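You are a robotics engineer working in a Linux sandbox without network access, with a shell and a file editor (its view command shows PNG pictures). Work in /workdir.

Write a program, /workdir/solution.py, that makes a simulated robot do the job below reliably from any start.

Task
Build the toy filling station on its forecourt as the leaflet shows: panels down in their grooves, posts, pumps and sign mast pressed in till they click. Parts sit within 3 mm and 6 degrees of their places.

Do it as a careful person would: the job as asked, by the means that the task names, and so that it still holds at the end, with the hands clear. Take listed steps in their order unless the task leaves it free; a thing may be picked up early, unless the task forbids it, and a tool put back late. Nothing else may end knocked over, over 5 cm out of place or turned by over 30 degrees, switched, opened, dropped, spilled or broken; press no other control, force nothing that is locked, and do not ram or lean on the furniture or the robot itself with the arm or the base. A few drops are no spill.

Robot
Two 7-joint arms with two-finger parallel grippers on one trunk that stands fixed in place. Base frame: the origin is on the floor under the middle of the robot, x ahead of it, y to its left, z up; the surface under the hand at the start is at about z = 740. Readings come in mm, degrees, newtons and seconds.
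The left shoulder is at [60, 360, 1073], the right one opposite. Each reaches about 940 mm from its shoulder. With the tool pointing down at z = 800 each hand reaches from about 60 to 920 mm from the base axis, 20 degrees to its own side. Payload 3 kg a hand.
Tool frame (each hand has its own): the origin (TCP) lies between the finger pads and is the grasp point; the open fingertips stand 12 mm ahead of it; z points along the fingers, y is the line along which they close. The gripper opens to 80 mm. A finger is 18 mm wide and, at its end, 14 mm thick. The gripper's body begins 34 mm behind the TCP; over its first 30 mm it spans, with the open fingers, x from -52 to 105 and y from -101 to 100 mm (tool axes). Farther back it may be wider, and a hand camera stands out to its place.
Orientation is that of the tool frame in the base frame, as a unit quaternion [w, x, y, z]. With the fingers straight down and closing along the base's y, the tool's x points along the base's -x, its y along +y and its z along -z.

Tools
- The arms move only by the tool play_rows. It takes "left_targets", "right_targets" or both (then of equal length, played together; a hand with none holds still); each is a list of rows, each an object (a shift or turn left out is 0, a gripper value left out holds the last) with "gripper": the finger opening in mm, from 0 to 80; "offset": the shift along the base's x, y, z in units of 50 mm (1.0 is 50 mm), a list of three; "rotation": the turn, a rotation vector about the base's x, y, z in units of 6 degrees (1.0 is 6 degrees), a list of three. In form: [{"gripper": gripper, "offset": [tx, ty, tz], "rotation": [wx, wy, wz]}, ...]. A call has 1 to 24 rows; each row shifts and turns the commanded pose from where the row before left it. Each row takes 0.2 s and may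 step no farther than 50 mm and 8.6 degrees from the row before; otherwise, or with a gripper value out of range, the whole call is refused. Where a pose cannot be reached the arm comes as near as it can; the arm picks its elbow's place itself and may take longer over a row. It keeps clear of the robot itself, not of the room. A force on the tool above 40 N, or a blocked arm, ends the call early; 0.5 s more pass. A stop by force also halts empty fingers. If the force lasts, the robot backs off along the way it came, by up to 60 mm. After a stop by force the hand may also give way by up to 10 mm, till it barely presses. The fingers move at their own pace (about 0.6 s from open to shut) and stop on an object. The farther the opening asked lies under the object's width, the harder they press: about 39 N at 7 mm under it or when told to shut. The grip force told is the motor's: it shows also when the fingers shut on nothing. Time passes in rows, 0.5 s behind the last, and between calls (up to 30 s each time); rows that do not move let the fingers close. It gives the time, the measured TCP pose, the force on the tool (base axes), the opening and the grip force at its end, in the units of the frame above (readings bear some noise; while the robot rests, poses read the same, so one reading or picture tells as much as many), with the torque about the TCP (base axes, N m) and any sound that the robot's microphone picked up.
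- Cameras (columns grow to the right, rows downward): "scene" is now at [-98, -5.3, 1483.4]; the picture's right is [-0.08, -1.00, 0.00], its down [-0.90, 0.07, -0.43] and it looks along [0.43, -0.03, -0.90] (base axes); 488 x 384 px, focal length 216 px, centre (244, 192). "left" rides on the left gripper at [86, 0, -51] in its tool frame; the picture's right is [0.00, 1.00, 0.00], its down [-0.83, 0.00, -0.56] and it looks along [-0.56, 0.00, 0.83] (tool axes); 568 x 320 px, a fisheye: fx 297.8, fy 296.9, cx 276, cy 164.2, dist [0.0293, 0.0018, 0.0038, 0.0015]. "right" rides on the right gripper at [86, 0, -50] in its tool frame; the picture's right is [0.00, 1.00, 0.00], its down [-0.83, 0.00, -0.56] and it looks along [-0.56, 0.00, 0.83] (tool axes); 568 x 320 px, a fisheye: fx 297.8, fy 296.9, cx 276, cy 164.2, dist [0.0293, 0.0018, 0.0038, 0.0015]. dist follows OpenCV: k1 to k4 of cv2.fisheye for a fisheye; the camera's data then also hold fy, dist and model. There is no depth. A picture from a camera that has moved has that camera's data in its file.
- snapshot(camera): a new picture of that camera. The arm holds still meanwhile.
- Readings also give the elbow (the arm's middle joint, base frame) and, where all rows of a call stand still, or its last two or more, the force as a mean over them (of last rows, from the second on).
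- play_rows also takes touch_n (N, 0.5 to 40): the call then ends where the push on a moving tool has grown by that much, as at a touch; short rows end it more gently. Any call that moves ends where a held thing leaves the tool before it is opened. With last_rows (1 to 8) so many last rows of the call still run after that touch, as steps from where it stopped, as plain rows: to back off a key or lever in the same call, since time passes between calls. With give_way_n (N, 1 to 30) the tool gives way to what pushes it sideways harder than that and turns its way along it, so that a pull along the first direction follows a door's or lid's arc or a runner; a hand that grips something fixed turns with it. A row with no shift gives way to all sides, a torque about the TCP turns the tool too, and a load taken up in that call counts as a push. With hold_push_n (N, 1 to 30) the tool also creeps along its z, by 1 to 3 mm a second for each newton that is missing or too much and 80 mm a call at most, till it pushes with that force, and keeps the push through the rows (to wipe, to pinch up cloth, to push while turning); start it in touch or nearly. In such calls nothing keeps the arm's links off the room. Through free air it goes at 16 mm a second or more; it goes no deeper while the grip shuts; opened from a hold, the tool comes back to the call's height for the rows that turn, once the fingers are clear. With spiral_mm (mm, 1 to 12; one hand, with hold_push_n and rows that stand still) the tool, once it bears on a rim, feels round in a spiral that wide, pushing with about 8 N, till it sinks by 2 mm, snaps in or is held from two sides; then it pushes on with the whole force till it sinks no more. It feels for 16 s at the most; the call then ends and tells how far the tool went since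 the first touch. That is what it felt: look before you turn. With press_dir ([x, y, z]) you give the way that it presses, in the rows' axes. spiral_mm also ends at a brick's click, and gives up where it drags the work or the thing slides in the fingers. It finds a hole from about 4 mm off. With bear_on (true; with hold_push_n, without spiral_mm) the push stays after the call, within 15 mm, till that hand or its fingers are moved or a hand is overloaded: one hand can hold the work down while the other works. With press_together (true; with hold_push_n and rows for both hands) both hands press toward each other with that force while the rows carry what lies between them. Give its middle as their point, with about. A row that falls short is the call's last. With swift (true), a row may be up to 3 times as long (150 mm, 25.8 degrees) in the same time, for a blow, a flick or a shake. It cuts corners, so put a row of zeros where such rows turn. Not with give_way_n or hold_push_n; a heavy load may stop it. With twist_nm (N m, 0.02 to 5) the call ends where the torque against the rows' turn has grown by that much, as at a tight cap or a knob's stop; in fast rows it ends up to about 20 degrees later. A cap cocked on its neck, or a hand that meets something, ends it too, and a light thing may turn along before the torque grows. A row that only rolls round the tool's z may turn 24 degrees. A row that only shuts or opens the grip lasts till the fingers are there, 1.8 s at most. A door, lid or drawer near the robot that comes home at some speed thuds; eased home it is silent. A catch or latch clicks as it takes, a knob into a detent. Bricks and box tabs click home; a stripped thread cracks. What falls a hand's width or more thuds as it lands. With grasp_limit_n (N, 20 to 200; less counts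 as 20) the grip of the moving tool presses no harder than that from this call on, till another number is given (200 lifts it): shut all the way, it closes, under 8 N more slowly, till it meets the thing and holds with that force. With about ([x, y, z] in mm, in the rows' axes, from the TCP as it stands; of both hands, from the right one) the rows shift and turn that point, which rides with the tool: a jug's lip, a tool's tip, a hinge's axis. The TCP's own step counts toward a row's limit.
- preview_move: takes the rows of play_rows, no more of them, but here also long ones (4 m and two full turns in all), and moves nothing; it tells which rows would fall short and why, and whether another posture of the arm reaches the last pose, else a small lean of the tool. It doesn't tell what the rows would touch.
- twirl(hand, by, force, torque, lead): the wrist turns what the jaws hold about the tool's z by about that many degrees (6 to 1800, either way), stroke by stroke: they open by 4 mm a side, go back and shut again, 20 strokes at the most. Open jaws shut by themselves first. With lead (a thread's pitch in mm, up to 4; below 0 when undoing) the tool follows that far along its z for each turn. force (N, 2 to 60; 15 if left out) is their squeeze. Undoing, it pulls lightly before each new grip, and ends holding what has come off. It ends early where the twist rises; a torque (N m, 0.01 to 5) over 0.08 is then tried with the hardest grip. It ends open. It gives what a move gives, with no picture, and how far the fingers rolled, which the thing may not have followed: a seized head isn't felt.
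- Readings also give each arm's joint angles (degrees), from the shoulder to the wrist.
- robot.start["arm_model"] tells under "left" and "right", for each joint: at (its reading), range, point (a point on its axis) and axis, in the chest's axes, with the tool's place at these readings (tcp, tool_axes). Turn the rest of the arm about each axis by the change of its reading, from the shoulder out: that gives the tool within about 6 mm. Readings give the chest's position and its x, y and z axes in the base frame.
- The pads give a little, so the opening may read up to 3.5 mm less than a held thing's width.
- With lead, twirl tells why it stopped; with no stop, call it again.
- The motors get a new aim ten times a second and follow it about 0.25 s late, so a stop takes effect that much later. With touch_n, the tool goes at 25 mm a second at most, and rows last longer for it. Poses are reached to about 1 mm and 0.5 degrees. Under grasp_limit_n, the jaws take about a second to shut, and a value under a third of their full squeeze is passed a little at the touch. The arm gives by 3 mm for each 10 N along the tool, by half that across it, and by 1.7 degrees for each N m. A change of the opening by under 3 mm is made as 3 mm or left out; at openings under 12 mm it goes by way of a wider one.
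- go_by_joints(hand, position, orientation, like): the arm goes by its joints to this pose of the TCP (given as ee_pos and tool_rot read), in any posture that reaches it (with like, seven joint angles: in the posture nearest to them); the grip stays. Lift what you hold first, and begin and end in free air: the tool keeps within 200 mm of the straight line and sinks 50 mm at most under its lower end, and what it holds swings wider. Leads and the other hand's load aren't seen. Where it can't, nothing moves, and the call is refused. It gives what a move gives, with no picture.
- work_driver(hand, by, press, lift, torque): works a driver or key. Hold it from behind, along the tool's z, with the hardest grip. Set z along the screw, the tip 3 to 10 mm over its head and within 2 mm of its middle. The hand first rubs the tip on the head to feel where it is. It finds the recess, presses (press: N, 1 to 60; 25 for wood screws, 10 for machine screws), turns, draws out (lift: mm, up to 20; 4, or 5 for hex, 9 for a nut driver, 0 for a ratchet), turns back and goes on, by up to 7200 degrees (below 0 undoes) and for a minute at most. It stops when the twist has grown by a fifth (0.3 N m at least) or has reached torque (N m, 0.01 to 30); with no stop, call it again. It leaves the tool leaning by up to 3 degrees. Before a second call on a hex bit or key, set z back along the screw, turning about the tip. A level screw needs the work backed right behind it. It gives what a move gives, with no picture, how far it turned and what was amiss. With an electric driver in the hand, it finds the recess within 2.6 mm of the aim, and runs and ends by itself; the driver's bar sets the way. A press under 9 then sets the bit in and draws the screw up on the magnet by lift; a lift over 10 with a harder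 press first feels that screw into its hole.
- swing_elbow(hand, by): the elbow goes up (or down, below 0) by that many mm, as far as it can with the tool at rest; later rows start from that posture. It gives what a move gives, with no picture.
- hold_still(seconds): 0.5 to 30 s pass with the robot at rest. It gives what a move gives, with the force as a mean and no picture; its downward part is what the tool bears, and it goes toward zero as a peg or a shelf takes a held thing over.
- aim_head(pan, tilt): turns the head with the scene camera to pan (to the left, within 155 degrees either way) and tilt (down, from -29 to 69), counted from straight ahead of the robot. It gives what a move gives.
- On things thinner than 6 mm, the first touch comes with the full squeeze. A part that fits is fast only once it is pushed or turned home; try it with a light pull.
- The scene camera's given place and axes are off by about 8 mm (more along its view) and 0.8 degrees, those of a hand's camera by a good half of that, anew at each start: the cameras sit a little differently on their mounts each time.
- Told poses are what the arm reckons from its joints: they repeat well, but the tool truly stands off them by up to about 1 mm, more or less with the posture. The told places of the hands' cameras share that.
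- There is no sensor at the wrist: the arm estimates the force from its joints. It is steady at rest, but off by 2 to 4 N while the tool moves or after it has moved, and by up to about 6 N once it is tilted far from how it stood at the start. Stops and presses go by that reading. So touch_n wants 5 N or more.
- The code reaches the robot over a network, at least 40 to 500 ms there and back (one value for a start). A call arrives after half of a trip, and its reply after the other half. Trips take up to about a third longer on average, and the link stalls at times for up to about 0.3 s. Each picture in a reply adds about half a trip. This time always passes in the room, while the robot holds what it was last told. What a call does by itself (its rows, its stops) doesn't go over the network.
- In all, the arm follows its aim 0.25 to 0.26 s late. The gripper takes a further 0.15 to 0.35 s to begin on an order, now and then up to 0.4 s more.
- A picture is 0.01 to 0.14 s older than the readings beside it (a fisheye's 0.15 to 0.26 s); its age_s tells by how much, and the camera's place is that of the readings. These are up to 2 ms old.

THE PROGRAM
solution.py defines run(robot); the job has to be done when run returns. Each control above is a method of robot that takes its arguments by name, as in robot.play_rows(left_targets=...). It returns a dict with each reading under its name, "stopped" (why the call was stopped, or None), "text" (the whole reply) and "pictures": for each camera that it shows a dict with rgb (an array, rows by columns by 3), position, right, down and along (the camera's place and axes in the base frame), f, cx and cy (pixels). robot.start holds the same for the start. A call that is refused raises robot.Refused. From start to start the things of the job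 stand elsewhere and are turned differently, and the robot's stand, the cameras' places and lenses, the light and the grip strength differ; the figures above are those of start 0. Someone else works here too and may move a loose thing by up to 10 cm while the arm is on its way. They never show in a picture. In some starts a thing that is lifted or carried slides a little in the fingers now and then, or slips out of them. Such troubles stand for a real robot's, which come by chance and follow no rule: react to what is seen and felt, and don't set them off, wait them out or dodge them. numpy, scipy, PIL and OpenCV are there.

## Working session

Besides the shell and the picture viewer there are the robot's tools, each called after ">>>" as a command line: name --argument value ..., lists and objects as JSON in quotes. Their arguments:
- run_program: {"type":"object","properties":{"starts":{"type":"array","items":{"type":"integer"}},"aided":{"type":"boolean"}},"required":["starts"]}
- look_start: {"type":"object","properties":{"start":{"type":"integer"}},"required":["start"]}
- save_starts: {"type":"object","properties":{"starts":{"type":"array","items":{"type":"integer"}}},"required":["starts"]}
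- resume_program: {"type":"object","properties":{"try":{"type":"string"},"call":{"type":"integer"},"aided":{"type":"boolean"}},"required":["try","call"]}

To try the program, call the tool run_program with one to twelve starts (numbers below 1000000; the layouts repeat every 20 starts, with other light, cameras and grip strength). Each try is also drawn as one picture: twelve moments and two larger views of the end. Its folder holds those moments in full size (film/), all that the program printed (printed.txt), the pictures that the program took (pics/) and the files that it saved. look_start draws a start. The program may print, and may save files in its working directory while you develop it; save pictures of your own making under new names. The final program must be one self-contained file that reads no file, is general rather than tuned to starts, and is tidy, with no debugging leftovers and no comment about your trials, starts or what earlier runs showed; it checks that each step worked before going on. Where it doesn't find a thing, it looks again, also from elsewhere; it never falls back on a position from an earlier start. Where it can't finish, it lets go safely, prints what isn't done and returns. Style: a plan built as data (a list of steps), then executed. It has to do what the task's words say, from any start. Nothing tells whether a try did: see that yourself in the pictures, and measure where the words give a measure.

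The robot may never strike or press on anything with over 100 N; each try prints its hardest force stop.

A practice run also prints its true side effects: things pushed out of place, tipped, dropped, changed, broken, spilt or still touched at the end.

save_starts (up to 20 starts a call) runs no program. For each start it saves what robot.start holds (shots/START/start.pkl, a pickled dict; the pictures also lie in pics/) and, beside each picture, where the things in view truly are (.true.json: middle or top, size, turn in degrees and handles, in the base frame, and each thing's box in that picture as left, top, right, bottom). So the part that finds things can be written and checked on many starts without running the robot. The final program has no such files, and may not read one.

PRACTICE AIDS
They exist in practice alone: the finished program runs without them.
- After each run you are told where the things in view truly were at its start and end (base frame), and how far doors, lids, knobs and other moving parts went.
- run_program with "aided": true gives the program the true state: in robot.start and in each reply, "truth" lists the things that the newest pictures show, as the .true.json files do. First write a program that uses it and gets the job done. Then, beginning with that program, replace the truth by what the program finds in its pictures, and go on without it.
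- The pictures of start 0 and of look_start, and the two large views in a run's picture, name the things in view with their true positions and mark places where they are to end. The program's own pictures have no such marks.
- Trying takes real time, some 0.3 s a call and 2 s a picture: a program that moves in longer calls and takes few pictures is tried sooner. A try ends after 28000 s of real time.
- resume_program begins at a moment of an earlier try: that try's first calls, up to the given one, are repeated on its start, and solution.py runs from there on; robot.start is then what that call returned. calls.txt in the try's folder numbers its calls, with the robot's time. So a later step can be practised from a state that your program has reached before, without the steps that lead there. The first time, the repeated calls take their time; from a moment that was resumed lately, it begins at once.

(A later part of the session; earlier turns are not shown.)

View /workdir/runs/024_start213/film.png

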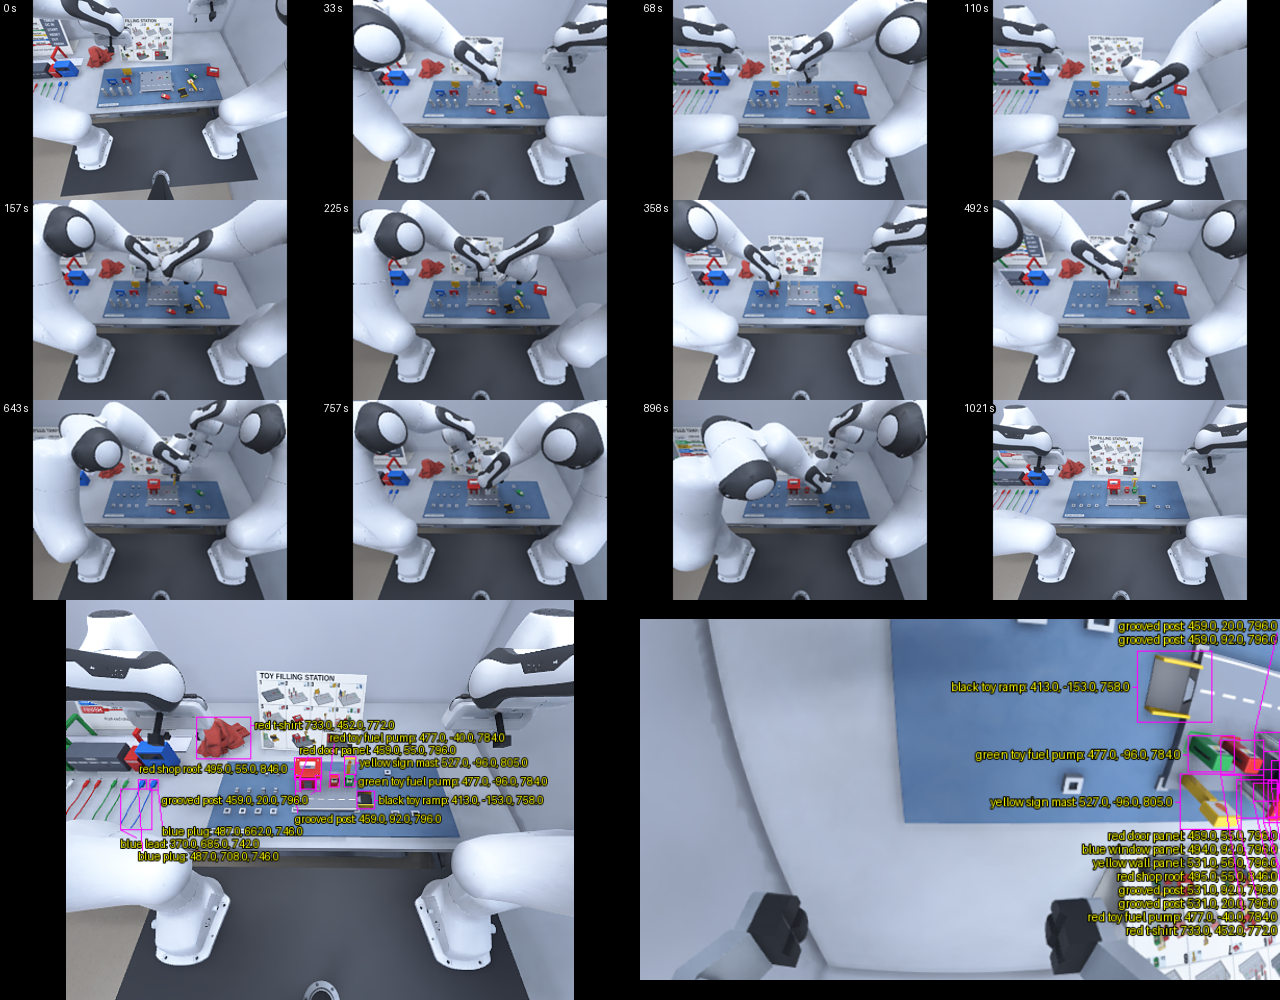

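```bash
cd /workdir && diff -r src src_024 && cat src/*.py > solution.py && wc -l solution.py && awk 'length>120' solution.py | wc -l && python -c "import solution" && sed -n 1,420p solution.py
```

```text
1745 solution.py
0
"""Builds the toy filling station as its leaflet shows.

The parts are found by fitting their shapes to the hand cameras' pictures. Grips and
hand-overs are chosen with a model of the arms and hands, and every step is checked.
Lengths are in mm, angles in degrees; a pose is a 4 x 4 matrix.
"""
import contextlib
import functools
import itertools

import cv2
import numpy as np
from scipy.spatial import ConvexHull
from scipy.spatial.transform import Rotation

inv = np.linalg.inv
norm = np.linalg.norm


# ---------------------------------------------------------------- poses

def pose(place=(0, 0, 0), axes=np.eye(3)):
    T = np.eye(4)
    T[:3, :3], T[:3, 3] = axes, place
    return T


def shift(x=0.0, y=0.0, z=0.0):
    return pose((x, y, z))


def twist(v):
    return pose(v[:3], Rotation.from_rotvec(np.radians(v[3:])).as_matrix())


def turn(axis, angle):
    return twist(np.eye(6)[3 + "xyz".index(axis)] * angle)


def rotvec(axes):
    return np.degrees(Rotation.from_matrix(axes[:3, :3]).as_rotvec())


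def apply(T, points):
    return np.asarray(points, float) @ T[:3, :3].T + T[:3, 3]


def unit(v):
    return v / (norm(v, axis=-1, keepdims=True) + 1e-12)


def apart(A, B):
    """Distance and angle between two poses."""
    return norm(A[:3, 3] - B[:3, 3]), norm(rotvec(A @ inv(B)))


def between(A, B, share):
    axes = Rotation.from_rotvec(np.radians(rotvec(B @ inv(A))) * share).as_matrix()
    return pose(A[:3, 3] + share * (B[:3, 3] - A[:3, 3]), axes @ A[:3, :3])


def heading(T):
    return np.degrees(np.arctan2(T[1, 0], T[0, 0]))


def lean(tool):
    """How far the fingers point away from straight down."""
    return np.degrees(np.arccos(np.clip(-tool[2, 2], -1, 1)))


DOWN = turn("y", 180)


# ---------------------------------------------------------------- shapes of the kit

def box(x, y, z):
    """Corners of a box; a single number stands for a span about zero."""
    spans = [(-s / 2, s / 2) if np.isscalar(s) else s for s in (x, y, z)]
    return np.array(list(itertools.product(*spans)), float)


def prism(outline, low, high):
    return np.array([(x, y, z) for x, y in outline for z in (low, high)], float)


def rectangle(x, y, width, depth):
    return [(x + i * width / 2, y + j * depth / 2) for i, j in ((-1, -1), (1, -1), (1, 1), (-1, 1))]


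def circle(x, y, radius, sides=12):
    return [(x + radius * np.cos(a), y + radius * np.sin(a))
            for a in (np.arange(sides) + 0.5) * 2 * np.pi / sides]


def planes_of(corners):
    return np.unique(np.round(ConvexHull(corners).equations, 5) + 0.0, axis=0)


class Shape:
    """A rigid thing: convex pieces that take up room, and edges that show in a picture."""

    def __init__(self, spacing=2.0):
        self.spacing = spacing
        self.pieces, self.planes, self.lines, self.skin = [], [], [], []

    def solid(self, corners, colour=None, rounded=0.0):
        """Adds a convex piece; without a colour its edges are not looked for."""
        planes = planes_of(corners)
        self.pieces.append(corners)
        self.planes.append(planes)
        on = np.abs(corners @ planes[:, :3].T + planes[:, 3]) < 0.01
        for i, j in itertools.combinations(range(len(planes)), 2):
            ends = corners[on[:, i] & on[:, j]]
            if len(ends) == 2:
                self.skin.append(np.linspace(*ends, 2 + int(norm(ends[1] - ends[0]) / self.spacing / 3)))
                if colour:
                    self.lines.append((*ends, planes[i, :3], planes[j, :3], rounded, colour))
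        return self

    def mark(self, outline, face, colour):
        """Adds a flat outline, given anticlockwise in the xy plane of the pose face."""
        points = apply(face, [(x, y, 0) for x, y in outline])
        for a, b in zip(points, np.roll(points, -1, axis=0)):
            self.lines.append((a, b, face[:3, 2], np.cross(unit(b - a), face[:3, 2]), -1.0, colour))
        return self

    def finish(self):
        self.faces = np.array([np.resize(p, (max(map(len, self.planes)), 4)) for p in self.planes])
        rows = []
        for index, (a, b, first, second, rounded, colour) in enumerate(self.lines):
            length = norm(b - a)
            margin = min(1.0 + max(rounded, 0), length / 2)
            for s in np.linspace(margin, length - margin, max(1, round((length - margin) / self.spacing))):
                rows.append((a + unit(b - a) * s, unit(b - a), first, second, rounded, colour,
                             index + 1 if length > 3 else 0))
        if rows:
            point, _, first, second, rounded, _, _ = columns = [np.array(c) for c in zip(*rows)]
            aside = 0.2 * (first - second) + 0.05 * (first + second) * -1
            joint = (rounded >= 0) & ((self.distance(point + aside) < 0)
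                                      | (self.distance(point - 0.1 * (first + second) - aside) < 0))
            (self.point, self.tangent, self.first, self.second,
             self.rounded, self.colour, self.line) = [c[~joint] for c in columns]
        self.corners, self.skin = np.vstack(self.pieces), np.unique(np.vstack(self.skin), axis=0)
        self.middle = (self.corners.min(0) + self.corners.max(0)) / 2
        self.radius = norm(self.corners - self.middle, axis=1).max()
        return self

    def heights(self, points):
        """How far the points lie outside each face, by piece, face and point."""
        return self.faces[..., :3] @ np.transpose(points) + self.faces[..., 3:]

    def distance(self, points):
        """A lower bound of each point's distance to the shape; negative inside."""
        return self.heights(points).max(1).min(0)

    def hides(self, points, eye):
        """Tells which points have the shape between them and the eye."""
        start, end = self.heights(points), self.heights([eye])
        cross = start / (start - end + 1e-9)
        enter = np.where(start > 0, np.where(end > 0, 2.0, cross), 0.0).max(1)
        leave = np.where((start <= 0) & (end > 0), cross, 1.0).min(1)
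        return (enter < leave).any(0)


# The forecourt's frame lies in the middle of its top: x to the ramp's end, y from the road
# to the back. A part's frame lies where it meets what it stands on, with the same axes.
SLAB, BOARD = 14.0, 8.0
BOARD_SIZE, BOARD_MIDDLE = (860, 340), (20, -15)
WALL, ELBOW_ROOM = box((610, 700), 1000, (-SLAB - BOARD, 700)), 495.0
POST_HEIGHT, PEG, PIN = 69.0, 9.7, 8.0
POST_HOLES = [(-102, 76), (-30, 76), (-102, 4), (-30, 4)]
MAST_HOLE, RED_HOLE, GREEN_HOLE = (86, 72), (30, 22), (86, 22)
TAB_Y = -41.9
POST_HOLDERS = [(-185 - 55 * i, -95) for i in range(4)]
PANEL_HOLDERS = [(-210, 80), (-310, -5), (-210, -5)]
FRONT, BACK = turn("x", 90), turn("z", 180) @ turn("x", 90)


def forecourt_shape():
    shape = Shape(3.0).solid(box(229.8, 179.9, (-SLAB, 0)), "grey")
    shape.solid(prism([(114.9, TAB_Y - 9.6), (126.3, TAB_Y - 15.4), (126.3, TAB_Y + 15.4),
                       (114.9, TAB_Y + 9.6)], -SLAB, 0), "grey")
    shape.lines = [line for line in shape.lines if line[0][2] == line[1][2] == 0]
    for x, y in POST_HOLES + [MAST_HOLE]:
        shape.mark(rectangle(x, y, 10.55, 10.55), pose(), "dark")
    for x, y in (RED_HOLE, GREEN_HOLE):
        shape.mark(rectangle(x, y, 16.6, 8.6), pose(), "dark")
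    for i in range(6):
        shape.mark(rectangle(-93.6 + 37.64 * i, -43.65, 23.1, 3.9), shift(z=0.4), "light")
    return shape.finish()


def holders_shape():
    """The sockets, clips and corner brackets on the kit's board."""
    shape = Shape()
    for x, y in POST_HOLDERS:
        shape.solid(box(21, 21, (-SLAB, -3)) + (x, y, 0))
    for (x, y), side in itertools.product(PANEL_HOLDERS, (-22, 22)):
        shape.solid(box(12, 19, (-SLAB, 2)) + (x + side, y, 0))
    for x, y, width, depth in ((245, 90, 22, 22), (245, -100, 28, 20), (315, -100, 28, 20)):
        shape.solid(box(width, depth, (-SLAB, -3)) + (x, y, 0))
    for x, y in rectangle(0, 0, 219, 169):
        shape.solid(box(21, 21, (-SLAB, -6)) + (x, y, 0))
    return shape.finish()


def post_shape():
    shape = Shape().solid(box(10, 10, (-PEG, 0)), "grey").solid(box(8, 8, (0, POST_HEIGHT)))
    for x, y in rectangle(0, 0, 10.45, 10.45):
        shape.solid(box(5.6, 5.6, (0, POST_HEIGHT)) + (x, y, 0), "grey")
    return shape.solid(box(6.2, 6.2, (POST_HEIGHT - 2, POST_HEIGHT + PIN)), "grey", 3.0).finish()


def panel_shape(colour, opening=0.0, sill=0.0, lintel=0.0):
    shape = Shape()
    for x, z in (((-31.4, -opening / 2), (0, 68.8)), ((opening / 2, 31.4), (0, 68.8)),
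                 (opening, (0, sill)), (opening, (lintel, 68.8))):
        if x and z[1]:
            shape.solid(box(x, 4, z), colour)
    return shape.finish()


def roof_shape():
    shape = Shape(3.0).solid(box(92, 92, (0, 8)), "red").solid(box(53.8, 15.9, (8, 28)), "grey", 1.0)
    for x, y in rectangle(0, 0, 72, 72):
        shape.mark(circle(x, y, 3.7), shift(z=8), "grey")
    return shape.finish()


def mast_shape():
    shape = Shape().solid(box(10, 10, (-PEG, 0)), "yellow").solid(box(13.5, 13.5, (0, 61.8)), "yellow")
    shape.solid(box(39.8, 14.2, (61.8, 95.7)), "yellow", 2.5)
    for side in (FRONT, BACK):
        shape.mark(rectangle(0, 78.8, 34.25, 28.25), side @ shift(z=7.35), "pale")
    return shape.finish()


def pump_shape(colour):
    shape = Shape().solid(box(15.85, 7.95, (-PEG, 0)), colour).solid(box(27.85, 19.7, (0, 53.65)), colour, 2.4)
    for side in (FRONT, BACK):
        shape.mark(rectangle(0, 37.85, 20.15, 22.15), side @ shift(z=10.25), "pale")
    return shape.finish()


def ramp_shape():
    shape = Shape()
    for side in (-1, 1):
        shape.solid(box((0.3, 55.1), (28.05, 31.8), (0, 20)) * (1, side, 1), "yellow")
        shape.solid(prism([(0.1, 11.25), (12.1, 16.8), (12.1, 28.05), (0.1, 28.05)], 0, SLAB) * (1, side, 1), "grey")
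    slope = [(x, y, z) for x, z in ((12.1, 0), (49, 0), (12.1, SLAB)) for y in (-28.05, 28.05)]
    return shape.solid(np.array(slope, float), "grey").finish()


@functools.lru_cache(maxsize=None)
def fingers_shape(gap):
    shape = Shape()
    for side in (-1, 1):
        for corners in (box(18, (0, 15), (-10, 12)),
                        np.vstack([box(18, (3, 15), (-11, -10)), box(21, (8, 27), (-35, -22))])):
            shape.solid((corners + (0, gap / 2, 0)) * (1, side, 1))
    return shape.finish()


def hand_shape():
    """The hand with its camera and wrist, in the tool's frame."""
    shape = Shape(4.0)
    shape.solid(np.vstack([box(38, 196, (-35, -34)), box(48, 206, (-100, -48)), box(62, 90, (-100, -60))]))
    shape.solid(box((-52, -25), 40, (-90, -45)))
    shape.solid(np.vstack([box((71, 106), 34, (-78, -45)), box((25, 26), 14, (-106, -90))]))
    shape.solid(prism(circle(0, 0, 90, 8), -140, -105)).solid(prism(circle(0, 0, 55, 8), -260, -100))
    return shape.finish()


def ground_shape():
    """The table, the kit's board on it and the wall to its right."""
    shape = Shape(100.0).solid(box(2400, 1600, (-SLAB - 60, -SLAB - BOARD))).solid(WALL)
    return shape.solid(box(*BOARD_SIZE, (-SLAB - BOARD, -SLAB)) + (*BOARD_MIDDLE, 0)).finish()


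def backdrop_shape():
    """Where the hands do well to keep out: by the wall, and behind the board, where the leaflet stands."""
    behind = np.vstack([box(900, (175, 480), (-SLAB - BOARD, -SLAB)), box(900, (350, 480), (240, 250))])
    return Shape(20.0).solid(behind).solid(WALL - (15, 0, 0)).finish()


# ---------------------------------------------------------------- fitting shapes to pictures

def tone(rgb, colour):
    """How well pixels show a colour, from 0 to 1."""
    r, g, b = np.moveaxis(rgb, -1, 0)
    top = np.maximum(np.maximum(r, g), b) + 12.0
    if colour == "red":
        value = (r - np.maximum(g, b) - 0.6 * np.maximum(g - b, 0)) / top / 0.36
    elif colour == "green":
        value = (g - np.maximum(r, b)) / top / 0.22
    elif colour == "yellow":
        value = np.minimum(g - b, r - b) / top / 0.3
    elif colour == "blue":
        value = ((b - r) / top - 0.5) / 0.2
    else:
        value = 1.4 - (top - 12.0 - np.minimum(np.minimum(r, g), b)) / top / 0.3
    return np.clip(value, 0.0, 1.0)


class View:
    """One picture with its camera. mount is the camera's true pose in its told one."""

    def __init__(self, picture, mount=np.eye(4)):
        self.rgb = cv2.GaussianBlur(picture["rgb"].astype(np.float32), (0, 0), 0.6)
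        u, _, v = np.linalg.svd(np.column_stack([picture[k] for k in ("right", "down", "along")]))
        self.told = pose(picture["position"], u @ v)
        self.pose = self.told @ mount
        self.focal = np.array([picture["f"], picture.get("fy", picture["f"])])
        self.centre = np.array([picture["cx"], picture["cy"]]) - 0.5
        self.bend = picture.get("dist")
        self.screens = []

    def project(self, points):
        local = (points - self.pose[:3, 3]) @ self.pose[:3, :3]
        if self.bend is None:
            return local[..., :2] / np.maximum(local[..., 2:], 1.0) * self.focal + self.centre
        off = norm(local[..., :2], axis=-1) + 1e-9
        angle = np.arctan2(off, local[..., 2])
        bent = angle * np.polyval([*self.bend[::-1], 1.0], angle ** 2)
        return local[..., :2] * (bent / off)[..., None] * self.focal + self.centre

    def on_level(self, pixel, height):
        """The point at this height that a pixel shows."""
        flat = (pixel - self.centre) / self.focal
        angle = np.arctan(norm(flat)) if self.bend is None else norm(flat)
        for _ in range(0 if self.bend is None else 4):
            angle = norm(flat) / np.polyval([*self.bend[::-1], 1.0], angle ** 2)
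        ray = self.pose[:3, :3] @ [*unit(flat) * np.sin(angle), np.cos(angle)]
        return self.pose[:3, 3] + ray * (height - self.pose[2, 3]) / min(ray[2], -0.05)

    def inside(self, pixels, border=3):
        limit = np.array(self.rgb.shape[1::-1]) - 1 - border
        return np.all((pixels > border) & (pixels < limit), axis=-1)

    def sample(self, pixels):
        pixels = pixels.astype(np.float32)
        return cv2.remap(self.rgb, pixels[..., 0], pixels[..., 1], cv2.INTER_CUBIC,
                         borderMode=cv2.BORDER_REPLICATE)

    def open_to(self, points, bodies):
        """Tells which points lie in the picture with none of the bodies before them."""
        seen = self.inside(self.project(points))
        seen[seen] = in_sight(points[seen], self.pose[:3, 3], bodies)
        return seen

    def shows(self, body, others):
        """Tells whether most of a body is in the picture, and near enough to be made out."""
        points = apply(body.pose, body.shape.skin)
        seen = self.open_to(points + (0, 0, 1), [*self.screens, *others])
        return norm(body.middle - self.pose[:3, 3]) < 380 and seen.mean() > 0.7


class Body:
    """A shape at a pose."""

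    def __init__(self, shape, at):
        self.shape, self.pose = shape, at

    @property
    def middle(self):
        return apply(self.pose, self.shape.middle)

    @property
    def corners(self):
        return apply(self.pose, self.shape.corners)


def in_sight(points, eye, bodies):
    """Tells which points have none of the bodies between them and the eye."""
    seen = np.ones(len(points), bool)
    for body in bodies:
        if seen.any():
            back = inv(body.pose)
            seen[seen] = ~body.shape.hides(apply(back, points[seen]), apply(back, eye))
    return seen


def clearance(bodies, others, enough=30.0):
    """The least distance between two sets of bodies, as far as it is under enough."""
    least = enough
    for one, two in itertools.product(bodies, others):
        for a, b in ((one, two), (two, one)):
            if norm(a.middle - b.middle) < a.shape.radius + b.shape.radius + least:
                points = apply(inv(b.pose) @ a.pose, a.shape.skin)
                near = (points > b.shape.corners.min(0) - least) & (points < b.shape.corners.max(0) + least)
                least = b.shape.distance(points[near.all(1)]).min(initial=least)
    return least


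def visible_edges(view, body, bodies):
    """Points on the body's edges that the view shows, in the body's frame."""
    s = body.shape
    sight = unit(apply(inv(body.pose), view.pose[:3, 3]) - s.point)
    one, two = (s.first * sight).sum(1), (s.second * sight).sum(1)
    flat = s.rounded < 0
    outline = ~flat & ((one > 0) != (two > 0))
    crease = (s.rounded == 0) & (one > 0.15) & (two > 0.15)
    outward = unit(np.cross(s.tangent, sight))
    side = np.where(flat[:, None], s.second, s.first + s.second)
    outward *= np.sign((outward * side).sum(1))[:, None]
    point = s.point + np.maximum(s.rounded, 0)[:, None] * (outward - s.first - s.second)
    end_on = np.abs((s.tangent * sight).sum(1)) > 0.93
    index = np.flatnonzero((outline | crease | (flat & (one > 0.25))) & ~end_on)
    probe = point + np.where(flat[:, None], 0.3 * s.first + 0.7 * s.second, 0.6 * outward + 0.3 * sight)
    probe += np.maximum(s.rounded, 0)[:, None] * outward * 0.5
    index = index[view.open_to(apply(body.pose, probe[index]), bodies)]
    pixel, along, beyond = (view.project(apply(body.pose, (point + 0.5 * way)[index]))
                            for way in (0, s.tangent, outward))
    across = unit(along - pixel)[:, ::-1] * (1, -1)
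    across *= np.sign((across * (beyond - pixel)).sum(1))[:, None]
    return dict(point=point[index], pixel=pixel, across=across, line=s.line[index],
                span=2 * s.spacing * norm(along - pixel, axis=1),
                colour=np.where(crease[index], "crease", s.colour[index]))
```

```bash
cd /workdir && sed -n 420,860p solution.py
```

```text
def find_edges(view, body, bodies, reach):
    """Looks for each visible edge point within reach pixels, across the edge."""
    edges = visible_edges(view, body, [*view.screens, *bodies])
    pixel, across = edges["pixel"], edges["across"]
    if not len(pixel):
        return None
    along = across[:, ::-1] * (1, -1)
    steps = np.arange(-reach - 2.5, reach + 2.6, 0.5)
    track = pixel[:, None] + steps[:, None] * across[:, None]
    profile = sum(view.sample(track + k * along[:, None]) for k in (-1, 0, 1)) / 3
    inner, outer = profile[:, :-8], profile[:, 8:]
    change = profile[:, 5:-3] - profile[:, 3:-5]
    steps = steps[4:-4]
    strength = norm(change, axis=2)
    gate = np.ones_like(strength)
    for colour in set(edges["colour"]):
        rows = edges["colour"] == colour
        contrast = (outer[rows] - inner[rows]).sum(2) / ((outer[rows] + inner[rows]).sum(2) + 40)
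        if colour == "dark":
            gate[rows] = np.clip(contrast * 6, 0, 1) * (change[rows].sum(2) > 0)
        elif colour == "light":
            gate[rows] = np.clip(-contrast * 12, 0, 1) * (change[rows].sum(2) < 0)
        elif colour not in ("crease", "grey"):
            gate[rows] = np.clip(1.5 * (tone(inner[rows], colour) - tone(outer[rows], colour)), 0, 1)
    middle = strength[:, 1:-1]
    peak = (middle >= strength[:, :-2]) & (middle > strength[:, 2:]) & (gate[:, 1:-1] > 0.2)
    score = peak * np.sqrt(middle) * gate[:, 1:-1] * np.exp(-(steps[1:-1] / reach) ** 2)
    rows, best = np.arange(len(score)), score.argmax(1) + 1
    before, top, after = (strength[rows, best + k] for k in (-1, 0, 1))
    offset = steps[best] + 0.25 * (before - after) / np.minimum(before - 2 * top + after, -1e-6)
    found = (score.max(1) > 0) & (top > 7)
    offset = np.where(found, offset, 0.0)
    share = 1 / np.bincount(edges["line"])[edges["line"]] + edges["span"] / 30
    quality = found * np.clip(top / 25, 0, 1) * np.where(edges["colour"] == "crease", 0.5, 1.0)
    edges.update(pixel=pixel + offset[:, None] * across, offset=offset, found=found,
                 weight=quality * np.minimum(share, 1.0))
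    return edges


class Freedom:
    """Lets bodies or views move together in a fit, by about sigma along and about a frame's axes.

    Without a frame each one moves in its own. shift is how far the fit has moved them.
    """

    def __init__(self, things, sigma, frame=None):
        self.things, self.sigma, self.shift = things, np.array(sigma, float), np.zeros(6)
        self.frames = {} if frame is None else {thing: inv(thing.pose) @ frame for thing in things}

    def move(self, step):
        self.shift += step
        for thing in self.things:
            frame = self.frames.get(thing, np.eye(4))
            thing.pose = thing.pose @ frame @ twist(step) @ inv(frame)

    def effect(self, thing, points, slope):
        frame = thing.pose @ self.frames.get(thing, np.eye(4))
        arm, push = apply(inv(frame), points), slope @ frame[:3, :3]
        return np.hstack([push, np.radians(np.cross(arm, push))])


def fit(views, bodies, freedoms, reaches=(6, 3, 2), others=()):
    """Moves what is free until the bodies' edges lie on those in the pictures.

    Gives each body's agreement.
    """
    everything = [*bodies, *others]
    prior = np.concatenate([np.maximum(f.sigma, 1e-4) for f in freedoms]) ** -2.0
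    for reach in reaches:
        matches = [(v, b, find_edges(v, b, everything, reach)) for v in views for b in bodies]
        matches = [m for m in matches if m[2]]
        for scale in np.array([0.8, 0.5, 0.3, 0.25]) * reach:
            moved = np.concatenate([f.shift for f in freedoms])
            matrix, vector = np.diag(prior), -prior * moved
            for view, body, e in matches:
                points = apply(body.pose, e["point"])
                pixel = view.project(points)
                e["miss"] = ((e["pixel"] - pixel) * e["across"]).sum(1)
                slope = np.stack([((view.project(points + 0.1 * d) - pixel) * e["across"]).sum(1) / 0.1
                                  for d in np.eye(3)], axis=1)
                J = np.zeros((len(points), len(prior)))
                for i, f in enumerate(freedoms):
                    if body in f.things:
                        J[:, 6 * i:6 * i + 6] += f.effect(body, points, slope)
                    if view in f.things:
                        J[:, 6 * i:6 * i + 6] -= f.effect(view, points, slope)
                weight = e["weight"] / (1 + (e["miss"] / scale) ** 2) ** 2 / (0.15 * reach) ** 2
                matrix += J.T @ (J * weight[:, None])
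                vector += J.T @ (e["miss"] * weight)
            for f, step in zip(freedoms, np.linalg.solve(matrix, vector).reshape(-1, 6)):
                f.move(step)
    return [agreement([e for _, b, e in matches if b is body]) for body in bodies]


def agreement(matches):
    """How well the edges that should show lie on edges in the pictures, from 0 to 1, and their number.

    A short edge counts nearly as much as a long one, since only the ends show a lengthwise shift.
    """
    near = np.concatenate([[], *(e["found"] * np.exp(-e["miss"] ** 2 / 1.5) for e in matches)])
    weight = np.concatenate([[], *((e["colour"] != "crease") / np.bincount(e["line"])[e["line"]] ** 0.8
                                   for e in matches)])
    return near @ weight / max(weight.sum(), 1e-6), np.count_nonzero(weight)


def best_fit(views, body, starts, sigma, reaches, others=(), frame=None):
    """Fits the body from several starting poses, leaves it at the best and gives that one's agreement."""
    tries = []
    for body.pose in starts:
        share, count = fit(views, [body], [Freedom([body], sigma, frame)], reaches, others)[0]
        tries.append((share * count / (count + 8), body.pose))
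    share, body.pose = max(tries, key=lambda t: t[0])
    return share


# ---------------------------------------------------------------- finding things in pictures

def rough_forecourt(view, height):
    """Finds the grey forecourt on its blue board. Gives its pose and how alike the picture is."""
    step, half = 5.0, 100
    x, y = np.meshgrid(np.arange(-300, 1500, step), np.arange(-900, 900, step))
    pixels = view.project(np.dstack([x, y, np.full_like(x, height)]))
    red, _, blue = np.moveaxis(view.sample(pixels), -1, 0)
    blueness = (np.clip((blue - red) / (blue + 20), 0.0, 0.4) * view.inside(pixels)).astype(np.float32)
    grid = np.dstack([*np.meshgrid(*[np.arange(-half, half + 1) * step] * 2), np.zeros((2 * half + 1,) * 2)])
    tries = []
    for angle in range(-150, -29, 3):
        local = apply(turn("z", -angle), grid)[..., :2]
        beyond = (np.abs(local - BOARD_MIDDLE) - np.divide(BOARD_SIZE, 2)).max(2)
        slab = (np.abs(local) < (115, 90)).all(2)
        kinds = (slab, (beyond < 0) & ~slab, (beyond >= 0) & (beyond < 40))
        template = sum(weight * kind / kind.sum() for weight, kind in zip((-0.5, 1.0, -0.5), kinds))
        scores = cv2.matchTemplate(blueness, template.astype(np.float32), cv2.TM_CCORR)
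        _, score, _, (column, row) = cv2.minMaxLoc(scores)
        at = row + half, column + half
        tries.append((score / 0.3, shift(x[at], y[at], height) @ turn("z", angle)))
    return max(tries, key=lambda t: t[0])


class Finder:
    """Finds where in a picture a part's edges could lie, leaving out what is known."""

    REACH = 28

    def __init__(self, view, part, known, ground):
        self.view, self.part, self.ground = view, part, ground
        self.grey = part.colour == "grey"
        free = np.ones(view.rgb.shape[:2], np.float32)
        for body in [*view.screens, *(other for other in known if self.grey or other.colour == part.colour)]:
            if view.inside(view.project(body.middle), -60):
                for piece in body.shape.pieces:
                    corners = view.project(apply(body.pose, piece)).round().astype(np.int32)
                    cv2.fillConvexPoly(free, cv2.convexHull(corners), 0)
        free = cv2.erode(free, np.ones((7, 7)))
        image = view.rgb / 12 if self.grey else 5 * tone(view.rgb, part.colour)[..., None]
        down, right = np.gradient(image, axis=(0, 1))
        maps = []
        for angle in np.arange(16) * np.pi / 8:
            across, along = np.cos(angle) * right + np.sin(angle) * down, np.cos(angle) * down - np.sin(angle) * right
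            fall = norm(across, axis=2) if self.grey else -across[..., 0]
            clear = (np.clip(fall - norm(along, axis=2), 0, 1) * free).astype(np.float32)
            clear = cv2.GaussianBlur(cv2.dilate(clear, np.ones((3, 3))), (0, 0), 1.0)
            maps.append(np.pad(clear - 0.5 * cv2.blur(clear, (21, 21)), self.REACH))
        maps = np.array(maps)
        self.windows = np.lib.stride_tricks.sliding_window_view(maps, (2 * self.REACH + 1,) * 2, (1, 2))
        self.busy = (maps.max(0) > 0.4)[self.REACH:, self.REACH:]

    def spots(self):
        """Places all over the picture, as far as they are near and show edges of the part's colour."""
        height, width = self.view.rgb.shape[:2]
        step = 2 * self.REACH
        for top, left in itertools.product(range(0, height - 10, step), range(0, width - 10, step)):
            spot = self.view.on_level(np.add((left, top), self.REACH), self.ground.pose[2, 3])
            near = self.busy[max(top - 20, 0):top + step + 20, max(left - 20, 0):left + step + 20]
            if norm(spot - self.view.pose[:3, 3]) < 450 and near.sum() > 150:
                yield spot

    def scan(self, at):
        """Shifts a pose sideways to where it matches best nearby. Gives the score and that pose."""
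        guess = Body(self.part.shape, at)
        edges = visible_edges(self.view, guess, [guess])
        used = np.flatnonzero(self.grey | (edges["colour"] == self.part.colour))[::2]
        column, row = edges["pixel"][used].round().astype(int).T
        facing = np.round(np.arctan2(*edges["across"][used].T[::-1]) * 8 / np.pi).astype(int) % 16
        weight = np.bincount(edges["line"])[edges["line"][used]].astype(np.float32) ** -0.5
        scores = np.einsum("n,nij->ji", weight, self.windows[facing, row, column, ::2, ::2]) / (weight.sum() + 2)
        best = 2 * np.array(np.unravel_index(scores.argmax(), scores.shape)) - self.REACH
        there = self.view.on_level(self.view.project(guess.middle) + best, guess.middle[2])
        return scores.max(), shift(*(there - guess.middle)) @ at

    def sightings(self, spots, attitudes):
        """The best match near each spot, for each attitude and heading."""
        found = []
        for spot, attitude in itertools.product(spots, attitudes):
            for yaw in range(0, 360 // len(self.part.twins) if abs(attitude[2, 2]) > 0.99 else 360, 8):
                guess = Body(self.part.shape, lay(self.part.shape, turn("z", yaw) @ attitude, spot, self.ground))
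                centre = self.view.on_level(self.view.project(spot), guess.middle[2])
                found.append(self.scan(shift(*(centre - guess.middle)) @ guess.pose))
        return found

    def confirm(self, score, at, eye):
        """Adds this picture's word to a sighting from another eye, and moves it to where the two agree."""
        middle, own_eye = apply(at, self.part.shape.middle), self.view.pose[:3, 3]
        own_score, own = self.scan(at)
        rays = np.column_stack([middle - eye, own_eye - apply(own, self.part.shape.middle)])
        lengths = np.linalg.lstsq(rays, own_eye - eye, rcond=None)[0]
        own_score *= np.exp(-(norm(rays @ lengths - own_eye + eye) / 6) ** 2)
        return score + own_score, (shift(*(lengths[0] - 1) * rays[:, 0]) @ at if own_score > score / 3 else at)


def likeliest(part, sightings, most):
    """The poses of the best sightings that differ from each other."""
    best = []
    for score, at in sorted(sightings, key=lambda sighting: -sighting[0]):
        if len(best) == most or score < 0.15:
            break
        if not any(part.is_near(at, other, 12, 15) for _, other in best):
            best.append((score, at))
    return best


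def on_board(spot, ground):
    return (np.abs(apply(inv(ground.pose), spot)[:2] - BOARD_MIDDLE) < np.divide(BOARD_SIZE, 2)).all()


def lay(shape, attitude, spot, ground):
    """The pose of a shape in this attitude, on the ground with its middle over the spot."""
    on_slab = (np.abs(apply(inv(ground.pose), spot)[:2]) < (115, 90)).all()
    level = ground.pose[2, 3] - SLAB * (not on_slab) - BOARD * (not on_board(spot, ground))
    middle = apply(attitude, shape.middle)
    return shift(*(spot - middle)[:2], level - (shape.corners @ attitude[2, :3]).min()) @ attitude


# ---------------------------------------------------------------- the parts and the plan

class Grip:
    """A way to hold a part: the tool's pose in the part's frame."""

    def __init__(self, at, width, cost=0.0):
        self.pose, self.width, self.cost = at, width, cost
        self.opening = min(width + 14, 80)


def all_round(holds):
    """Grips all round each hold: (closing axis, width, middle, how far the tool may stay back, cost)."""
    found = []
    for axis, width, middle, backs, cost in holds:
        for side, angle, back in itertools.product((1, -1), range(0, 360, 10), backs):
            y = side * np.eye(3)["xyz".index(axis)]
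            z = apply(turn(axis, angle), np.roll(y, 1))
            at = pose(middle - back * z, np.column_stack([np.cross(y, z), y, z]))
            found.append(Grip(at, width, cost + (back - backs[0]) / 10))
    return found


class Kind:
    """What parts of one kind have in common.

    lead is how far a part goes down once it has entered its place. grips serve to put it there,
    pinches only to get it out of a tight spot. rests are the attitudes in which it can lie, and
    twins the turns that leave it looking the same.
    """

    def __init__(self, shape, colour, lead, grips, pinches, rests, twins=2, clicks=False):
        self.shape, self.colour, self.lead, self.rests, self.clicks = shape, colour, lead, rests, clicks
        self.grips, self.pinches = all_round(grips), all_round(pinches)
        self.twins = [turn("z", 360 * i / twins) for i in range(twins)]
        self.attitudes = [turn("x", tip) @ turn("z", roll) for tip in np.arange(0, 181, 22.5)
                          for roll in np.arange(0, 360 / twins, 30 / max(np.sin(np.radians(tip)), 0.01))]


UPRIGHT, ON_BACK, ON_SIDE, ON_HEAD = np.eye(4), turn("x", -90), turn("y", 90), turn("x", 180)


def panel(colour, *opening):
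    return Kind(panel_shape(colour, *opening), colour, POST_HEIGHT + PIN,
                grips=[("y", 4.0, (0, 0, 60), [0], 0), ("x", 62.8, (0, 0, 18), [11], 1)],
                pinches=[*[("x", 62.8, (0, 0, z), [11], 0) for z in (6, 34, 50, 62)],
                         *[("z", 68.8, (x, 0, 34.4), [11], 0.5) for x in (-22, 22)],
                         *[("y", 4.0, (x, 0, z), [0], 0) for x in (-24, 24) for z in (9, 34, 60)]],
                rests=[ON_BACK])


def pump(colour):
    sides = (("x", 27.9), ("y", 19.8))
    return Kind(pump_shape(colour), colour, PEG,
                grips=[*[(*side, (0, 0, z), [0, 4, 8], 0) for side in sides for z in (10, 44)],
                       ("z", 63.4, (0, 0, 22), [0, 4, 8], 2)],
                pinches=[(*side, (0, 0, z), [8, 12], 0) for side in sides for z in (4, 27, 50)],
                rests=[ON_BACK, ON_SIDE, ON_HEAD], clicks=True)


POST = Kind(post_shape(), "grey", PEG,
            grips=[(axis, 16.0, (0, 0, z), backs, 0) for axis in "xy" for z, backs in ((59, [0]), (14, [6, 9]))],
            pinches=[(axis, 16.0, (0, 0, z), [6, 11], 0) for axis in "xy" for z in (4, 25, 36, 47, 58, 65)],
            rests=[ON_BACK, UPRIGHT], twins=4, clicks=True)
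MAST = Kind(mast_shape(), "yellow", PEG,
            grips=[*[(axis, 13.5, (0, 0, z), [7, 10], 0) for axis in "xy" for z in (6, 17, 28, 39, 50)],
                   ("y", 14.2, (0, 0, 85), [0], 0), ("x", 39.8, (0, 0, 85), [0, 7, 10], 0),
                   ("x", 39.8, (0, 0, 72), [7, 10], 0)],
            pinches=[("y", 14.2, (x, 0, 79), [0, 7], 0) for x in (-12, 12)],
            rests=[ON_BACK, turn("y", 81), ON_HEAD], clicks=True)
ROOF = Kind(roof_shape(), "red", PIN,
            grips=[("y", 15.9, (0, 0, 18), [4, 7], 0)],
            pinches=[("x", 53.8, (0, 0, 18), [4, 10], 0), *[("y", 15.9, (x, 0, 18), [4, 10], 0) for x in (-18, 18)],
                     *[("z", 8.0, (x, y, 4), [0], 1) for x, y in circle(0, 0, 40, 8)]],
            rests=[UPRIGHT, shift(z=POST_HEIGHT + PIN / 2)])
RAMP = Kind(ramp_shape(), "yellow", SLAB,
            grips=[*[("y", 63.6, (x, 0, 10), [4, 7, 15], cost) for x, cost in ((27, 0), (12, 0.5), (43, 0.5))],
                   *[("x", 54.8, (27.7, y, 10), [4, 7, 15], 3) for y in (-25, 25)]],
            pinches=[("y", 3.8, (43, y, 15), [4], 1) for y in (-29.9, 29.9)],
            rests=[UPRIGHT, ON_HEAD, ON_BACK], twins=1)


class Part(Body):
    """One step of the plan: a part, its place on the forecourt and the holder that it comes in.

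    Its pose is None while it isn't known where it is; last is the pose at which it was lost.
    """

    def __init__(self, name, kind, place, holder=None):
        self.__dict__.update(vars(kind))
        super().__init__(kind.shape, None)
        self.name, self.place, self.holder = name, place, holder
        self.placed, self.last = False, None
        self.nose, self.top = kind.shape.corners[:, 2].min(), kind.shape.corners[:, 2].max()

    def lose(self):
        self.last, self.pose, self.placed = self.pose, None, False

    def is_near(self, one, other, distance, angle):
        gaps = [apart(one @ twin @ pose(self.shape.middle), other @ pose(self.shape.middle)) for twin in self.twins]
        return any(d < distance and a < angle for d, a in gaps)


def leaflet():
    """The steps in the leaflet's order."""
    wall, window, door = (shift(*holder, -SLAB) for holder in PANEL_HOLDERS)
    return [
        *[Part(f"post {i + 1}", POST, shift(*hole), shift(*holder, -3))
          for i, (hole, holder) in enumerate(zip(POST_HOLES, POST_HOLDERS))],
        Part("yellow wall", panel("yellow"), shift(-66, 76), wall),
        Part("blue window", panel("blue", 42.5, 22.0, 49.8), shift(-102, 40) @ turn("z", 90), window),
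        Part("red door", panel("red", 26.7, 0.0, 47.0), shift(-66, 4), door),
        Part("roof", ROOF, shift(-66, 40, POST_HEIGHT)),
        Part("sign mast", MAST, shift(*MAST_HOLE)),
        Part("red pump", pump("red"), shift(*RED_HOLE)),
        Part("green pump", pump("green"), shift(*GREEN_HOLE)),
        Part("ramp", RAMP, shift(115.5, TAB_Y, -SLAB)),
    ]


# ---------------------------------------------------------------- the arms

class Trouble(Exception):
    """A step did not go as it should."""


class Chain:
    """An arm's joints, from the model that the robot gives."""

    EASY = np.array([20.0, 5.0, 10.0, 125.0, 0.0, 55.0, -45.0])
    LOOSE = np.array([150.0, 150.0, 45.0, 120.0, 150.0, 150.0, 500.0])

    def __init__(self, model, chest):
        self.at = np.array(model["at"])
        self.low, self.high = np.array(model["range"]).T
        self.low[3] = max(self.low[3], 35.0)
        self.elbow_room = (-400.0, 400.0)
        self.points = apply(chest, model["point"])
        self.axes = unit(np.array(model["axis"]) @ chest[:3, :3].T)
        self.tool = chest @ pose(model["tcp"], Rotation.from_matrix(np.transpose(model["tool_axes"])).as_matrix())

    def forward(self, angles):
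        """Tool poses, and the joints' points and axes, for rows of joint angles."""
        T, points, axes = np.tile(np.eye(4), (len(angles), 1, 1)), [], []
        for j, change in enumerate(np.radians(angles - self.at).T):
            points.append(T[:, :3, :3] @ self.points[j] + T[:, :3, 3])
            axes.append(T[:, :3, :3] @ self.axes[j])
            link = np.tile(np.eye(4), (len(angles), 1, 1))
            link[:, :3, :3] = Rotation.from_rotvec(np.outer(change, self.axes[j])).as_matrix()
            link[:, :3, 3] = self.points[j] - link[:, :3, :3] @ self.points[j]
            T = T @ link
        return T @ self.tool, np.stack(points, 1), np.stack(axes, 1)

    def errors(self, targets, angles):
        """How far postures miss their poses, and how awkward they are; each with its slopes."""
        tools, points, axes = self.forward(angles)
        askew = Rotation.from_matrix(targets[:, :3, :3] @ tools[:, :3, :3].transpose(0, 2, 1))
        miss = np.hstack([(targets - tools)[:, :3, 3] / 300, askew.as_rotvec()])
        motion = np.concatenate([np.cross(axes, tools[:, None, :3, 3] - points) / 300, axes], 2)
        near = np.maximum(angles - self.high + 25, 0) + np.minimum(angles - self.low - 25, 0)
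        out = points[:, 3, 1:2] - np.clip(points[:, 3, 1:2], *self.elbow_room)
        swing = np.cross(axes, points[:, 3:4] - points)[..., 1] * (np.arange(7) < 3) * (out != 0)
        strain = np.hstack([(angles - self.EASY) / self.LOOSE + near / 12, out / 20])
        stiffness = np.eye(7) * np.degrees(1 / self.LOOSE + (near != 0) / 12)[..., None]
        return miss, motion, strain, np.concatenate([stiffness, swing[..., None] / 20], 2)

    def settle(self, targets, angles):
        """Joint angles near the given ones that reach the poses, and their cost; inf if none do."""
        for share in np.r_[np.full(30, 0.4), np.zeros(5)]:
            miss, motion, strain, slopes = self.errors(targets, angles)
            J, wish = np.concatenate([300 * motion, slopes], 2), np.hstack([300 * miss, -share * strain])
            step = np.degrees(np.linalg.solve(J @ J.transpose(0, 2, 1), J @ wish[..., None])[..., 0])
            step /= np.maximum(np.abs(step).max(1, keepdims=True) / 25, 1)
            angles = np.clip(angles + step, self.low, self.high)
        return angles, np.where(norm(miss, axis=1) < 0.004, (strain ** 2).sum(1), np.inf)

    def track(self, way, angles):
        """The cost of each posture that the arm takes when rows lead it through the poses."""
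        costs = []
        for start, end in itertools.pairwise(way):
            for share in (*np.linspace(0.1, 1, 10), 1):
                miss, motion, strain, _ = self.errors(between(start, end, share)[None], angles[None])
                angles = np.clip(angles + np.degrees(miss[0] @ np.linalg.pinv(motion[0])), self.low, self.high)
            costs.append((strain ** 2).sum() if norm(miss) < 0.02 else np.inf)
        return costs

    def solve(self, targets):
        """The easiest posture for each pose, and its cost."""
        seeds = np.repeat([self.EASY + np.eye(7)[6] * wrist for wrist in (-90, 90)], len(targets), axis=0)
        angles, cost = self.settle(np.array([*targets, *targets]), seeds)
        best = cost.reshape(2, -1).argmin(0) * len(targets) + np.arange(len(targets))
        return angles[best], cost[best]


HAND = hand_shape()


class Arm:
    """One arm with its gripper and camera, and the part that it holds."""

    def __init__(self, name, robot, readings):
        self.name, self.robot, self.readings = name, robot, readings
        self.side = 1 if name == "left" else -1
        chest = pose(readings["chest position"], np.transpose(readings["chest axes"]))
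        self.chain = Chain(robot.start["arm_model"][name], chest)
        self.camera = inv(self.tool) @ View(robot.start["pictures"][name]).told
        self.mount, self.forecourt = np.eye(4), None
        self.part = self.grip = None
```

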